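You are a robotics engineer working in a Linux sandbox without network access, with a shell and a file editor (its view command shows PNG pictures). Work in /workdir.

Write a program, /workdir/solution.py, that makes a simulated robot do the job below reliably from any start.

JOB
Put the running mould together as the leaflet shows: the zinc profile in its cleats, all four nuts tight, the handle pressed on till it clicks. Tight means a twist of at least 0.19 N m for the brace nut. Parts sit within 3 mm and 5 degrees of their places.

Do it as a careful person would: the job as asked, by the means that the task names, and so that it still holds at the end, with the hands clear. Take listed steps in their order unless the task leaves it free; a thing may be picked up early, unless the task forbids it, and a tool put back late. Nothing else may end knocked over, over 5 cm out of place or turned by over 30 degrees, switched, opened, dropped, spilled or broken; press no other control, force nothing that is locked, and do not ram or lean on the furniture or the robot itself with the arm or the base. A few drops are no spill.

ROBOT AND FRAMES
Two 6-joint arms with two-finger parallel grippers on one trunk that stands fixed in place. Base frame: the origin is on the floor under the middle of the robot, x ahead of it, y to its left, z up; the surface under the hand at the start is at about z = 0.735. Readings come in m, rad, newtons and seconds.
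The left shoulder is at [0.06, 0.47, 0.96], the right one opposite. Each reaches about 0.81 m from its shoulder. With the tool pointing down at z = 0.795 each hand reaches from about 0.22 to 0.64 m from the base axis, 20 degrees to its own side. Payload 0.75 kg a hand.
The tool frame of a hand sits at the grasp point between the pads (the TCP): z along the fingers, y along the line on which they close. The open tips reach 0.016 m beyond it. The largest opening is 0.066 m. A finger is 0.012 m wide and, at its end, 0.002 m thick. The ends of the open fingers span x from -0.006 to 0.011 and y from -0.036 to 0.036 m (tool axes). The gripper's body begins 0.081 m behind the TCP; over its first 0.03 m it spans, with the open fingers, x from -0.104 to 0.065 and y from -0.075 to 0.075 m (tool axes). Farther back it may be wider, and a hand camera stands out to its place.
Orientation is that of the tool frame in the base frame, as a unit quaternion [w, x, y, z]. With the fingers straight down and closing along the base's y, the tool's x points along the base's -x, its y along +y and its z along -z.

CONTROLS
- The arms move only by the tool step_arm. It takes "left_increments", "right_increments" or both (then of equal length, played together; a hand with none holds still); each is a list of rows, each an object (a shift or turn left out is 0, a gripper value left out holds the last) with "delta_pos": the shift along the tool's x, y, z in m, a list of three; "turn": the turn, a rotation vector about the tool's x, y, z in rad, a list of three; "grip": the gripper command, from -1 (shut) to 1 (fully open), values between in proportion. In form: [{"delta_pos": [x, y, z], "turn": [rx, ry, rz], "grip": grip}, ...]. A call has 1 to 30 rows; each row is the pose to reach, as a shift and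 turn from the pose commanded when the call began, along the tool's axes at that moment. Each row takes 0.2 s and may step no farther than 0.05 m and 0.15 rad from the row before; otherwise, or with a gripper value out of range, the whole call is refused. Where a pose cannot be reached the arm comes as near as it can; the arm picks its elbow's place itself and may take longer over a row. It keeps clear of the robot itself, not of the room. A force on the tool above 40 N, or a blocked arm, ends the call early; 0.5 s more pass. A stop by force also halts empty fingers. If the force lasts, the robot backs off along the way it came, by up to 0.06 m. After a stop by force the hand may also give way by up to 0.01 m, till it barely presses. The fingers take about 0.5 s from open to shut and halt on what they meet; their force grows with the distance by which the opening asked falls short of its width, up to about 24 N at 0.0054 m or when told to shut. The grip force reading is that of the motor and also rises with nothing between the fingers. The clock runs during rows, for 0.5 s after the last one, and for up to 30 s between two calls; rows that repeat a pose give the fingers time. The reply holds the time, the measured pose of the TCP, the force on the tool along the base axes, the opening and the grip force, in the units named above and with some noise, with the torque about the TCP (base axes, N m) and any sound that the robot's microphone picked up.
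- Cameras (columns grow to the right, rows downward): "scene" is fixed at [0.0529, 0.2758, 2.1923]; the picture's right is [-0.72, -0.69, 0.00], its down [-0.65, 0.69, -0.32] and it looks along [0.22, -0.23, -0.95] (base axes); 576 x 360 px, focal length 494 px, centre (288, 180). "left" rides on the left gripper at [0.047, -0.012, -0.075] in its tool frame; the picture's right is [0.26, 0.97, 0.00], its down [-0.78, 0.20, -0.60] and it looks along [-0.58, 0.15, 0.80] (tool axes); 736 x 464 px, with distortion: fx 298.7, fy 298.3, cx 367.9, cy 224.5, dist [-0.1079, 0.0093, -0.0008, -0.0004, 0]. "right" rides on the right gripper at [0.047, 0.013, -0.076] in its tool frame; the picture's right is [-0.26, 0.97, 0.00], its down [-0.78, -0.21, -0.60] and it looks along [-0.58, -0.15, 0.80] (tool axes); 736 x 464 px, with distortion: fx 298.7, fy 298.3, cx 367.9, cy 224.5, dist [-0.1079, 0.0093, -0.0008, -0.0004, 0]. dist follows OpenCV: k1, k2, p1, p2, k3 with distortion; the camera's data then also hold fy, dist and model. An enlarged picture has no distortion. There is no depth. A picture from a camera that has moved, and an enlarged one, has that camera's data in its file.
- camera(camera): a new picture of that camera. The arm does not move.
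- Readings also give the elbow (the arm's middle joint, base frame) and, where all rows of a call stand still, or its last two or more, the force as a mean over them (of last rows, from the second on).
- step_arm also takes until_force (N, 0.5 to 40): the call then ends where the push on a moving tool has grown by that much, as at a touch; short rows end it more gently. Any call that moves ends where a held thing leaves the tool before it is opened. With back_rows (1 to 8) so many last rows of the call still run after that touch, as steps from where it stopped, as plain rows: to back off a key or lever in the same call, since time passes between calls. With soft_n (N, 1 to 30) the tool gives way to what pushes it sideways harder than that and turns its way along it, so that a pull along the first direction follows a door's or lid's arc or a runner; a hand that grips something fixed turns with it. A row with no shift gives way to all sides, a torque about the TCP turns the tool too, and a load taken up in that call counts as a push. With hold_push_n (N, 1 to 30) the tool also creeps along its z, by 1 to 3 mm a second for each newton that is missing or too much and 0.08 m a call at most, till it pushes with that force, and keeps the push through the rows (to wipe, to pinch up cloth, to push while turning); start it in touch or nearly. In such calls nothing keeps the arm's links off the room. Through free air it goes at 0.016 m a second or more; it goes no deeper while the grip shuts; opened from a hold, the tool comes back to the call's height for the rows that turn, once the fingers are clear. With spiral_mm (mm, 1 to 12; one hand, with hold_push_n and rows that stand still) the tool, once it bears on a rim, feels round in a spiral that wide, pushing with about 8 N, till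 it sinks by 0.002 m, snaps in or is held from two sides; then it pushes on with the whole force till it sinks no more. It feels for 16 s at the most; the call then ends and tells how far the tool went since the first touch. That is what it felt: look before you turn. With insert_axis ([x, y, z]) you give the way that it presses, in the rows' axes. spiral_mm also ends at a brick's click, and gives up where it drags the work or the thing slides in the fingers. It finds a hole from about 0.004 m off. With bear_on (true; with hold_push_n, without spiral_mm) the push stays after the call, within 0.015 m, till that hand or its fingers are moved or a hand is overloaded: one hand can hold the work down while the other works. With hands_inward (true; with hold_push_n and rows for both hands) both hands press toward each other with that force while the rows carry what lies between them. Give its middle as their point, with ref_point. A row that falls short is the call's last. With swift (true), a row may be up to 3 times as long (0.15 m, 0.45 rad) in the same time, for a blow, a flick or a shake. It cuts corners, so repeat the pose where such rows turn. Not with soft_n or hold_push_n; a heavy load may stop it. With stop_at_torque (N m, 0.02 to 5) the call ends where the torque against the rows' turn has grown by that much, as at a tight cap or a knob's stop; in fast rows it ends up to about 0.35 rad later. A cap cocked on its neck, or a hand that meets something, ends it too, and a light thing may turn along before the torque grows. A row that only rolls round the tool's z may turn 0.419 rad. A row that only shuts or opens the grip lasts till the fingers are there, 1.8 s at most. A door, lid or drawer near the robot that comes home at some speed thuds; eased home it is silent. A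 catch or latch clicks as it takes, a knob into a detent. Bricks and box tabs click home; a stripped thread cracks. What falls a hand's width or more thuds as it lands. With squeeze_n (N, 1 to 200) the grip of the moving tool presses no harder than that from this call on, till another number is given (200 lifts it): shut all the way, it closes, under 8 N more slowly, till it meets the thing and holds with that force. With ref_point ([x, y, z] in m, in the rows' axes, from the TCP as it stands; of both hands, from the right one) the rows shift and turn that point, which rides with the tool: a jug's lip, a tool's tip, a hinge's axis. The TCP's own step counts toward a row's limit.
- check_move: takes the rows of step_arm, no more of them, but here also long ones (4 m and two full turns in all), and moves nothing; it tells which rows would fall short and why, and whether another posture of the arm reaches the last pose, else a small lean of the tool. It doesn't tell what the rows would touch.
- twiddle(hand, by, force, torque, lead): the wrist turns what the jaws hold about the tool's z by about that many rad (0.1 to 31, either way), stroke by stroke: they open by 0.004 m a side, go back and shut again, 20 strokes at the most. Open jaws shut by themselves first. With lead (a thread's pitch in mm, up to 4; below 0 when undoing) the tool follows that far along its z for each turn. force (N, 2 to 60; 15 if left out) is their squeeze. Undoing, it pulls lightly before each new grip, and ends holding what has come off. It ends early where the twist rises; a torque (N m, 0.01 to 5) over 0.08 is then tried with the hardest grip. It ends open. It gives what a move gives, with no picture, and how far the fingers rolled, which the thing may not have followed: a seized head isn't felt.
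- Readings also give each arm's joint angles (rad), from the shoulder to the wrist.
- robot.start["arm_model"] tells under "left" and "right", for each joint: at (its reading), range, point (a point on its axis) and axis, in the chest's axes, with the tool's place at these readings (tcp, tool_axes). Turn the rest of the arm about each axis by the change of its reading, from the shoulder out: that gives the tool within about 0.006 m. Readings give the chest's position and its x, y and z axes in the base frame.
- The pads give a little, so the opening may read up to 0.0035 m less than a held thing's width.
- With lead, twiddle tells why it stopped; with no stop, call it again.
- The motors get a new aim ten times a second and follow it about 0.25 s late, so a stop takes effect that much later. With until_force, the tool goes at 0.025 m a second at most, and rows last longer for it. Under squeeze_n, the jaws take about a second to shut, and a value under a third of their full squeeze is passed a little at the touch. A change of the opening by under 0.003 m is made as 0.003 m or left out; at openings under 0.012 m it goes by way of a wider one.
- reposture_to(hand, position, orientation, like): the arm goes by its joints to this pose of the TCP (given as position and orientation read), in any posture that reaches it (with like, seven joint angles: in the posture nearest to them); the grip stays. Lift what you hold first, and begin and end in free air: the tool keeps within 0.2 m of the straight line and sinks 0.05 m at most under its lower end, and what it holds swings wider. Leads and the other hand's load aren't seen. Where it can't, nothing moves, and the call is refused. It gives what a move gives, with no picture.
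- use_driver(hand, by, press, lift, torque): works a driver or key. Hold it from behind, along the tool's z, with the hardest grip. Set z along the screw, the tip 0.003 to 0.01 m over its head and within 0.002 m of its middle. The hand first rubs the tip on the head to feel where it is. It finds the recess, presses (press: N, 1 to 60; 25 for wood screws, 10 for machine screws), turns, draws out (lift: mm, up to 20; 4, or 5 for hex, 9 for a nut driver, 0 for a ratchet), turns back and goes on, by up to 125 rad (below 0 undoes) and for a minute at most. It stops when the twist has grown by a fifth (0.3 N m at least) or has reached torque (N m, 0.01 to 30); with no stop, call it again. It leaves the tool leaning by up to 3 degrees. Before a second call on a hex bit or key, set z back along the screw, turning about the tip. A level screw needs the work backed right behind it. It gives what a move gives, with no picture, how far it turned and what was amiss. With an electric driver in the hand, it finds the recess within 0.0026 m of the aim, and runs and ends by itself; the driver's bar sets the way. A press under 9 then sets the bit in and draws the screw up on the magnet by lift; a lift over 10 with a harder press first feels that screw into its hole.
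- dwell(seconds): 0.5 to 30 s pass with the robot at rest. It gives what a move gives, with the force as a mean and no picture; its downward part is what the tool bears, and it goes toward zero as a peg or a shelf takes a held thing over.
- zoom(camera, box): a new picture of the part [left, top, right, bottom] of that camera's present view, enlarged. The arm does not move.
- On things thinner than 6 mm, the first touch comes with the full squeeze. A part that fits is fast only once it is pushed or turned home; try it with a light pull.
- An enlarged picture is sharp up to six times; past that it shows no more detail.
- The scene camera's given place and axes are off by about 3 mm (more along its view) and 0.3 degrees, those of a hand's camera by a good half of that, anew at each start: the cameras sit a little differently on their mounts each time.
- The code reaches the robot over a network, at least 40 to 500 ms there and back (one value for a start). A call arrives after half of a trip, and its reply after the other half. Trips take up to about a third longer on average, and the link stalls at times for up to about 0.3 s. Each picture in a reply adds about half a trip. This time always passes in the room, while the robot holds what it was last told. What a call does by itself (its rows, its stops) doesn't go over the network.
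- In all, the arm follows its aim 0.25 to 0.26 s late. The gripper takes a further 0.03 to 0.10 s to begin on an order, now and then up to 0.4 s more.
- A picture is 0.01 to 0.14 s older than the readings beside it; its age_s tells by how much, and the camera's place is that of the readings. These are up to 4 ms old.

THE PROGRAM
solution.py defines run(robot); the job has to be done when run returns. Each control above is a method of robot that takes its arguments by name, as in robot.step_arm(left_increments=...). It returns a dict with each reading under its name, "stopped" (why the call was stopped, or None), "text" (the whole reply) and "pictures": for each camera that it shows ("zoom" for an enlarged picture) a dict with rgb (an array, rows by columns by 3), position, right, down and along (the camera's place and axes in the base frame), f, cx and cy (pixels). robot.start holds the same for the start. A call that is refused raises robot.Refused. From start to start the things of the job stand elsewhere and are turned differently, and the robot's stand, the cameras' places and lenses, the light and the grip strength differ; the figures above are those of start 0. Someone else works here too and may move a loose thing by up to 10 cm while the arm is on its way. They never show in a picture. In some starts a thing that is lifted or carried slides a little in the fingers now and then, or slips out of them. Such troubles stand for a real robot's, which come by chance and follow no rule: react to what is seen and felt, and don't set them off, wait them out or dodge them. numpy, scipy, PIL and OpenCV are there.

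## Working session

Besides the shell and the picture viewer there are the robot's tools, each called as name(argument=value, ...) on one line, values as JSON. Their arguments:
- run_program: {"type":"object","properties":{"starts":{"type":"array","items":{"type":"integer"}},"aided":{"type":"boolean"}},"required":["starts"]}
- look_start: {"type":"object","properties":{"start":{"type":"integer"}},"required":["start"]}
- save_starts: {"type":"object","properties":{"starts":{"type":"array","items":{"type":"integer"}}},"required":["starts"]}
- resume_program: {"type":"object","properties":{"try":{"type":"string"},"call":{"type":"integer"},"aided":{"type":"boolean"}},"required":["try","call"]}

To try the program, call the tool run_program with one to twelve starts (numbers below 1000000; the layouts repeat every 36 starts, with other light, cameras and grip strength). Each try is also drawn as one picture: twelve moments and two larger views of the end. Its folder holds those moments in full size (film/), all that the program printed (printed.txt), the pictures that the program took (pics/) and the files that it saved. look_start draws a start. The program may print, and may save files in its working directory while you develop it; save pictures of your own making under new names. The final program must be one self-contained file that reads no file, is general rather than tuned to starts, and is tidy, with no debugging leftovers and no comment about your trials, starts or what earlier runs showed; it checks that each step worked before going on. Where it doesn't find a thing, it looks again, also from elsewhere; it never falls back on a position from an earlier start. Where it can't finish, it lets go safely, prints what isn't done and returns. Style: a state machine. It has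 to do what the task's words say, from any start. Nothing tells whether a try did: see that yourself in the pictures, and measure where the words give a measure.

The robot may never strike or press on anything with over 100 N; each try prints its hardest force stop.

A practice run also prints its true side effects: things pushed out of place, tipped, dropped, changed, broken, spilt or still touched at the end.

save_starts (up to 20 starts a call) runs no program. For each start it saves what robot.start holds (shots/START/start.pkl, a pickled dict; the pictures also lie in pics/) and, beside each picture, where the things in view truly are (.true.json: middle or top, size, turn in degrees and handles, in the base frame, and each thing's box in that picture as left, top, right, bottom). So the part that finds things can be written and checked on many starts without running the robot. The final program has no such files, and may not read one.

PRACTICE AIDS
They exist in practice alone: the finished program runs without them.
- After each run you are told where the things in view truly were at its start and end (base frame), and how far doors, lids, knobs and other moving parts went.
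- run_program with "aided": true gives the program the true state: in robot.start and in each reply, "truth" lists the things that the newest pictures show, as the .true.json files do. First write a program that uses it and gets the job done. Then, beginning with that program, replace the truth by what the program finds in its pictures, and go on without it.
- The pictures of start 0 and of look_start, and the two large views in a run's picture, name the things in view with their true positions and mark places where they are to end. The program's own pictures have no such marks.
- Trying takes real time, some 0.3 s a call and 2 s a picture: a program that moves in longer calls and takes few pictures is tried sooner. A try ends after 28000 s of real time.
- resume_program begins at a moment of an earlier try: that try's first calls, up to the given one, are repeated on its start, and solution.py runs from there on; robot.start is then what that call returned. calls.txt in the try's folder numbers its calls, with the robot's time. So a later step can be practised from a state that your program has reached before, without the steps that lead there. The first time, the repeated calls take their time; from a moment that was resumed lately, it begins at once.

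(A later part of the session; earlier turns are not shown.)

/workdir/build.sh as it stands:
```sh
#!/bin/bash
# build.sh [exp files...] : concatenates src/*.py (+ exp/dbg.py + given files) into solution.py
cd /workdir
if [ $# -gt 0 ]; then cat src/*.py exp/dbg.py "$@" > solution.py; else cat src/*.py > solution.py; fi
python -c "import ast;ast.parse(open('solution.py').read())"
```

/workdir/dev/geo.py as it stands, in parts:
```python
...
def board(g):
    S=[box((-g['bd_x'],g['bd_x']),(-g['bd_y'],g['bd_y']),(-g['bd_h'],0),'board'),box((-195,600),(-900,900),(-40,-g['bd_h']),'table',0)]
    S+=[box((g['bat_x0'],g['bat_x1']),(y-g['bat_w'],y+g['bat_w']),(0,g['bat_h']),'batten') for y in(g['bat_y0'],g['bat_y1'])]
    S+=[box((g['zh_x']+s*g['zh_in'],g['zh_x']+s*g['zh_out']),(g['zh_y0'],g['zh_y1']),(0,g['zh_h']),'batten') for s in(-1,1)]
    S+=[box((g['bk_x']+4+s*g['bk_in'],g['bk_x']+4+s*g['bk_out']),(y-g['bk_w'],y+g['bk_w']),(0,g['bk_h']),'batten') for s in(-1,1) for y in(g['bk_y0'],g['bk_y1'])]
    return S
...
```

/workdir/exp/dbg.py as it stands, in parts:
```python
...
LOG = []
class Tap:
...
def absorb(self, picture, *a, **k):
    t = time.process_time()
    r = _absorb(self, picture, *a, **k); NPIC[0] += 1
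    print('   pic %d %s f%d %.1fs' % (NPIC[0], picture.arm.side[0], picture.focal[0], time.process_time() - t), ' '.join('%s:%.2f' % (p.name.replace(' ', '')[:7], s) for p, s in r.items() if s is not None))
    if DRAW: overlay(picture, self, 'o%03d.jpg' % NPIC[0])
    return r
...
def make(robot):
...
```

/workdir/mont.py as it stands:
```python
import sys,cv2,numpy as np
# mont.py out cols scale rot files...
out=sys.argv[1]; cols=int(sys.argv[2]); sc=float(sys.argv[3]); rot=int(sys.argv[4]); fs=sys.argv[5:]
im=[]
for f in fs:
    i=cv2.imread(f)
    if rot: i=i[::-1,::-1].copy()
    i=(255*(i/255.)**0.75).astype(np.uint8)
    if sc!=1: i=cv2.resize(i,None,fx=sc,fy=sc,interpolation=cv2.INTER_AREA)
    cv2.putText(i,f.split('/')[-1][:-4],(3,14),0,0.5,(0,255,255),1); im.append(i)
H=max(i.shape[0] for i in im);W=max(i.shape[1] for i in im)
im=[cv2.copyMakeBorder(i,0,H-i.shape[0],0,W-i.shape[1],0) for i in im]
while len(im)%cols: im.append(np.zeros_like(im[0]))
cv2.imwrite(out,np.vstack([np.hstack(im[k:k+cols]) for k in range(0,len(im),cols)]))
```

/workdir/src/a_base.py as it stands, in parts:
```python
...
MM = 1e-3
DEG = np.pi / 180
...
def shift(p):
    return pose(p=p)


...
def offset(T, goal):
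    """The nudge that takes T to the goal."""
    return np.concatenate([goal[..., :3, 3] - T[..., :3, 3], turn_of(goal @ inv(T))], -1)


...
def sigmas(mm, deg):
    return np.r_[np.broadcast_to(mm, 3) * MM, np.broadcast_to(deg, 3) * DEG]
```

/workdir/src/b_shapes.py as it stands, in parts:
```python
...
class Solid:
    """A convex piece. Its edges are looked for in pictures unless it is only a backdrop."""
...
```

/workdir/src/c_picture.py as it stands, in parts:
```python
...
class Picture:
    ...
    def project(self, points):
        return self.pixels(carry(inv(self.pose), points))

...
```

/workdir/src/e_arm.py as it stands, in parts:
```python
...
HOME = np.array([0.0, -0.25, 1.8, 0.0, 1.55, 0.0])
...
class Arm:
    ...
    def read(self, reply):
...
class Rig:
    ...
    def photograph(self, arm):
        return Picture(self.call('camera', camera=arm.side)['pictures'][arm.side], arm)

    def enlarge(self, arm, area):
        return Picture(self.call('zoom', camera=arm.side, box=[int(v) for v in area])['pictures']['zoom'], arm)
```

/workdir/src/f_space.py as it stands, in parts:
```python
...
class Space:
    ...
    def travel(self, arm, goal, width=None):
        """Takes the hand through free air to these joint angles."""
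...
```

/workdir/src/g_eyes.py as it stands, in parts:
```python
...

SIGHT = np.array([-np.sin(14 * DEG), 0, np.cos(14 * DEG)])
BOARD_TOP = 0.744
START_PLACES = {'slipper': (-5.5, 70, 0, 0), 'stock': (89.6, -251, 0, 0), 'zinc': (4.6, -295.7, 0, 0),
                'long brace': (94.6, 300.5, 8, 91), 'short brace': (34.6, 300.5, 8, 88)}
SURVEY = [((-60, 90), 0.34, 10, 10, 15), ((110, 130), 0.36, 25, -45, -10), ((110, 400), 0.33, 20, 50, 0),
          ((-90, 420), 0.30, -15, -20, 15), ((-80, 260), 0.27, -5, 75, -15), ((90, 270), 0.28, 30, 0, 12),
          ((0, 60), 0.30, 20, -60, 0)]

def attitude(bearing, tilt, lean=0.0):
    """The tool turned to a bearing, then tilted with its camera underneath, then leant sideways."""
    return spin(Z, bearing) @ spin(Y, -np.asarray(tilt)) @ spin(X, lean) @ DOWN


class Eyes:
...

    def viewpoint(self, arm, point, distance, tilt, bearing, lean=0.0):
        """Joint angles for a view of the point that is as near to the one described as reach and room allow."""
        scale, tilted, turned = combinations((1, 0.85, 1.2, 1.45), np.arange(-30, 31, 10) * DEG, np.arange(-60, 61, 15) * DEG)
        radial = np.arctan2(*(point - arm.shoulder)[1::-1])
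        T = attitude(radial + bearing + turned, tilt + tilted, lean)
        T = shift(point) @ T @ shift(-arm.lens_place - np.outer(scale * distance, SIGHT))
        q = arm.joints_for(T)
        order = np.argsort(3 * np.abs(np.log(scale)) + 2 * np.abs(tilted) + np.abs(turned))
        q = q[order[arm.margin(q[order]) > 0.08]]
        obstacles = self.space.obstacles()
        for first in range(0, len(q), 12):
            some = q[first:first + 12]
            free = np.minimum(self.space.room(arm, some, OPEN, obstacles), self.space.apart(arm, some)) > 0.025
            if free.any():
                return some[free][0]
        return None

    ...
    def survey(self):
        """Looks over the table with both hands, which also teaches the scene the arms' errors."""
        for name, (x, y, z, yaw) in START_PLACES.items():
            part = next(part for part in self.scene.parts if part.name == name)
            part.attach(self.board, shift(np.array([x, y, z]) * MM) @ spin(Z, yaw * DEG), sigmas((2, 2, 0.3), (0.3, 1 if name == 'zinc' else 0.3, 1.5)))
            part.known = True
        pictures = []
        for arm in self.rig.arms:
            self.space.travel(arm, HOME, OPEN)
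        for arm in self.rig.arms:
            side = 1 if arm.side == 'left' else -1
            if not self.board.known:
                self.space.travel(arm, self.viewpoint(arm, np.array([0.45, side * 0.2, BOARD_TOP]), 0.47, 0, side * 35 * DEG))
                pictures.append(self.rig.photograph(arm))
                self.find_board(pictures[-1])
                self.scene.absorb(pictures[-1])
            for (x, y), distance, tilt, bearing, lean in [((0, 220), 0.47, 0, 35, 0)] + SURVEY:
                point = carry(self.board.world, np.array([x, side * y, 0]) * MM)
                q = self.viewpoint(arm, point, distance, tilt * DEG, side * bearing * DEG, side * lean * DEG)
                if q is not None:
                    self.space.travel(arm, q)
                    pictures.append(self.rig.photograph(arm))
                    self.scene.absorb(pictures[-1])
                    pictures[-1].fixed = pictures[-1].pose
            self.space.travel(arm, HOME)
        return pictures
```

run_program(starts=[8], aided=true)

```text
start 8: the program ran to its end; ended at 82 s after 40 calls; force stops 0; side effects: none; picture: runs/011_start8/film.png
truly, at the start (base frame, m): stock middle [0.486, -0.36, 0.797], turned -90.0 degrees; zinc profile middle [0.406, -0.335, 0.795], turned -90.0 degrees; pillar middle [0.229, 0.331, 0.774], turned -166.0 degrees; long brace middle [0.495, 0.26, 0.757], turned -89.0 degrees; pillar middle [0.623, 0.205, 0.745], turned 87.0 degrees; short brace middle [0.435, 0.26, 0.757], turned -92.0 degrees; brace nut middle [0.52, 0.105, 0.752], turned 162.0 degrees; brace nut middle [0.353, 0.385, 0.752], turned -63.0 degrees; brace nut middle [0.368, -0.224, 0.752], turned -46.0 degrees; brace nut middle [0.27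, -0.181, 0.752], turned 18.0 degrees; red handle middle [0.449, -0.172, 0.758], turned 20.0 degrees; slipper middle [0.395, 0.03, 0.797], turned -90.0 degrees; running mould work board middle [0.4, -0.04, 0.749], turned -90.0 degrees
truly, at the end (base frame, m): stock middle [0.486, -0.36, 0.797], turned -90.0 degrees; zinc profile middle [0.406, -0.335, 0.795], turned -90.0 degrees; pillar middle [0.229, 0.331, 0.774], turned -166.0 degrees; long brace middle [0.495, 0.26, 0.757], turned -89.0 degrees; pillar middle [0.623, 0.205, 0.745], turned 87.0 degrees; short brace middle [0.435, 0.26, 0.757], turned -92.0 degrees; brace nut middle [0.52, 0.105, 0.752], turned 162.0 degrees; brace nut middle [0.353, 0.385, 0.752], turned -63.0 degrees; brace nut middle [0.368, -0.224, 0.752], turned -46.0 degrees; brace nut middle [0.27, -0.181, 0.752], turned 18.0 degrees; red handle middle [0.449, -0.172, 0.758], turned 20.0 degrees
   pic 1 l f298 0.2s board:0.99 slipper:0.86 longbra:1.00 shortbr:0.99 stock:0.86
   pic 2 l f298 0.1s board:1.00 slipper:0.96 longbra:1.00 stock:0.79 shortbr:1.00 zinc:0.79
   pic 3 l f298 0.2s board:0.85 slipper:0.83 longbra:0.95 stock:0.85 shortbr:0.93
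   pic 4 l f298 0.1s board:0.95 longbra:1.00 slipper:0.85 stock:0.67 zinc:0.77
   pic 5 l f298 0.1s board:1.00 longbra:0.96 shortbr:1.00
   pic 6 l f298 0.1s board:0.98 slipper:0.78 longbra:0.89 shortbr:0.90
   pic 7 l f298 0.1s board:0.92 slipper:0.84 longbra:0.95 shortbr:0.93
   pic 8 l f298 0.1s board:0.92 slipper:0.91 longbra:0.95 shortbr:0.97
   pic 9 l f298 0.1s board:0.97 slipper:0.89 stock:0.81 zinc:0.61
   pic 10 r f298 0.3s board:0.99 slipper:0.86 stock:0.74 zinc:0.96 longbra:0.97 shortbr:0.98
   pic 11 r f298 0.2s board:0.92 slipper:0.75 stock:0.76 zinc:0.66 longbra:1.00
   pic 12 r f298 0.2s board:0.97 stock:0.93 zinc:0.96 slipper:0.72 longbra:0.95 shortbr:0.83
   pic 13 r f298 0.1s board:0.89 stock:0.84 zinc:0.59
   pic 14 r f298 0.1s board:0.93 stock:0.72 zinc:0.96
   pic 15 r f298 0.1s board:0.83 stock:0.64 zinc:0.93
   pic 16 r f298 0.1s board:0.92 stock:0.66 zinc:0.86 slipper:0.50
   pic 17 r f298 0.1s board:0.92 slipper:0.72 longbra:0.94 shortbr:0.93
left [-0.3   0.15  0.02 -0.37  0.12 -2.05] [-2.26  2.99  0.11] [ 0.23 -0.65 -0.1   0.12 -0.1   0.01]
right [-1.04  0.15 -0.03  4.66 -0.22 -1.63] [ 2.14 -3.    0.2 ] [ 1.77 -2.23  0.35 -0.14 -0.12 -0.  ]
board [400.52 -35.37 743.9 ] [0.03 0.31 0.48]
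slipper [-4.84 70.43  0.92] [-0.43 -0.3  -0.16]
stock [  89.67 -251.02    0.16] [-0.1  -0.22  0.01]
zinc [   4.95 -295.82    0.59] [0.08 1.01 0.07]
long brace [ 95.27 300.62   8.63] [-1.23 -1.4  91.01]
short brace [ 35.07 300.65   8.78] [-0.62 -0.8  88.02]
```

```bash
cd /workdir; R=runs/011_start8; python mont.py pics/t.png 3 0.85 0 $R/o00[1-9].jpg
```

```text
(no output)
```

View /workdir/pics/t.png

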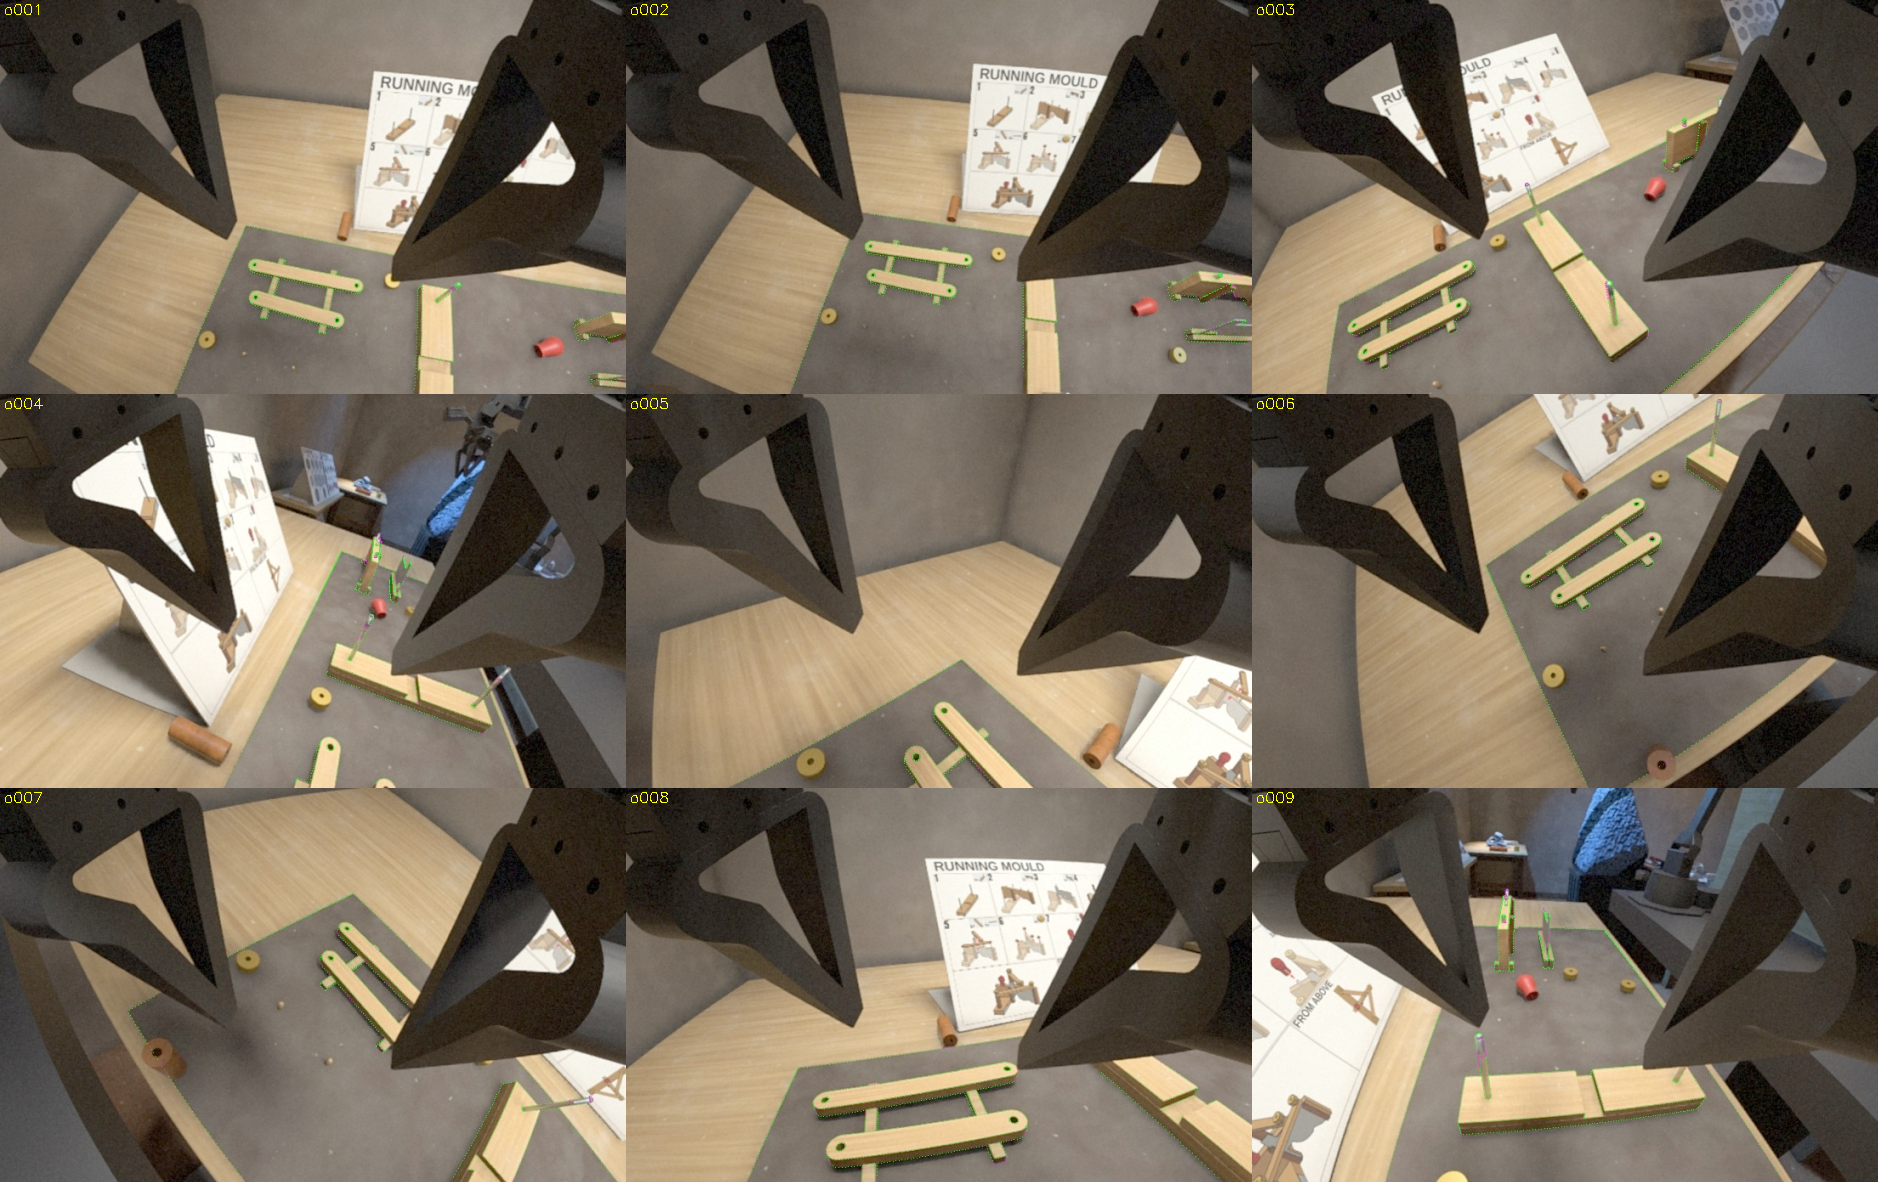

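```bash
cd /workdir && python - <<'E'
import re
p='src/g_eyes.py'; s=open(p).read()
s=s.replace('''SIGHT = np.array([-np.sin(14 * DEG), 0, np.cos(14 * DEG)])
''','')
a=s.index('SURVEY = '); b=s.index('def attitude')
s=s[:a]+'''SURVEY = [((20, 220), 0.47, 10, 35, 0), ((-90, 70), 0.34, 15, 10, 15), ((130, 110), 0.36, 35, -30, -10),
          ((130, 400), 0.33, 25, 50, 0), ((-90, 430), 0.30, 0, -25, 15), ((-110, 260), 0.30, 5, 85, -15),
          ((120, 270), 0.28, 45, 0, 12), ((-20, 90), 0.30, 25, -70, 0)]


'''+s[b:]
s=s.replace('''distance, tilt, bearing, lean=0.0):
        """Joint angles for a view of the point that is as near to the one described as reach and room allow."""''','''distance, slant, bearing, lean=0.0, sight=22 * DEG):
        """Joint angles for a view of the point that is as near to the one described as reach and room allow.

        The line of sight slants from the vertical, and passes the fingers at the angle 'sight' to the tool's axis.
        """''')
s=s.replace("T = attitude(radial + bearing + turned, tilt + tilted, lean)","T = attitude(radial + bearing + turned, slant - sight + tilted, lean)")
s=s.replace("np.outer(scale * distance, SIGHT)","np.outer(scale * distance, (-np.sin(sight), 0, np.cos(sight)))")
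s=s.replace("np.array([0.45, side * 0.2, BOARD_TOP]), 0.47, 0, side","np.array([0.43, side * 0.12, BOARD_TOP]), 0.5, 10 * DEG, side")
s=s.replace("[((0, 220), 0.47, 0, 35, 0)] + SURVEY","SURVEY")
open(p,'w').write(s)
E
cat > exp/e1.py <<'E'
DRAW=False
def run(robot):
    robot = Tap(robot)
    scene, rig, space, eyes = make(robot)
    space.fixtures.append(([Solid([(x,y,z) for y in (-350,350) for x,z in ((215,-9),(400,-9),(330,260),(400,260))],'paper')], shift((0.55,0,0.744))))
    try:
        pics = eyes.survey()
        for arm in rig.arms: print(arm.side, arm.errors[:6] / DEG, arm.errors[6:] / MM, offset(shift(arm.lens_place), arm.camera.local) / sigmas(1, 1))
        # close views of the small parts
        things = {}
        for name, kw, o in LOG:
            for t in o.get('truth') or []:
                if t['name'] in ('pillar', 'brace nut', 'red handle'): things[tuple(t['centre'])] = t
        space.fixtures[-1] = (space.fixtures[-1][0], eyes.board.world)
        for arm in rig.arms:
            for c, t in things.items():
                if (c[1] > 0.03) == (arm.side == 'left'):
                    for slant, bearing in ((15, 30), (50, -25)):
                        q = eyes.viewpoint(arm, np.array(c), 0.22, slant * DEG, bearing * DEG)
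                        if q is None: continue
                        space.travel(arm, q)
                        pic = rig.photograph(arm); scene.absorb(pic)
                        u, v = pic.project(np.array(c)); r = 80
                        rig.enlarge(arm, (u - r, v - r * .63, u + r, v + r * .63))
            space.travel(arm, HOME)
    finally:
        pickle.dump(LOG, open('log.pkl', 'wb'))
    print('\n' * 40)
E
./build.sh exp/e1.py; python - <<'E'
import pickle
L=pickle.load(open('/workdir/runs/011_start8/log.pkl','rb'))
print(type(L[0][2].get('truth')), str(L[0][2].get('truth'))[:300])
E
```

```text
<class 'list'> [{'name': 'stock', 'centre': [0.486, -0.36, 0.797], 'size': [0.224, 0.026, 0.106], 'yaw': -90.0, 'tilt': 0, 'foot_top_z': [0.744, 0.85]}, {'name': 'zinc profile', 'centre': [0.406, -0.335, 0.795], 'size': [0.132, 0.002, 0.102], 'yaw': -90.0, 'tilt': 2, 'foot_top_z': [0.744, 0.846]}, {'name': 'pillar
```

```bash
cd /workdir && python - <<'E'
s=open('exp/e1.py').read()
s=s.replace("    space.fixtures.append(([Solid([(x,y,z) for y in (-350,350) for x,z in ((215,-9),(400,-9),(330,260),(400,260))],'paper')], shift((0.55,0,0.744))))\n","    eyes.board.solids.append(Solid([(x,y,z) for y in (-350,350) for x,z in ((215,-9),(400,-9),(330,260),(400,260))],'table',True))\n")
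s=s.replace("        space.fixtures[-1] = (space.fixtures[-1][0], eyes.board.world)\n","")
open('exp/e1.py','w').write(s)
E
./build.sh exp/e1.py
```

```text
(no output)
```

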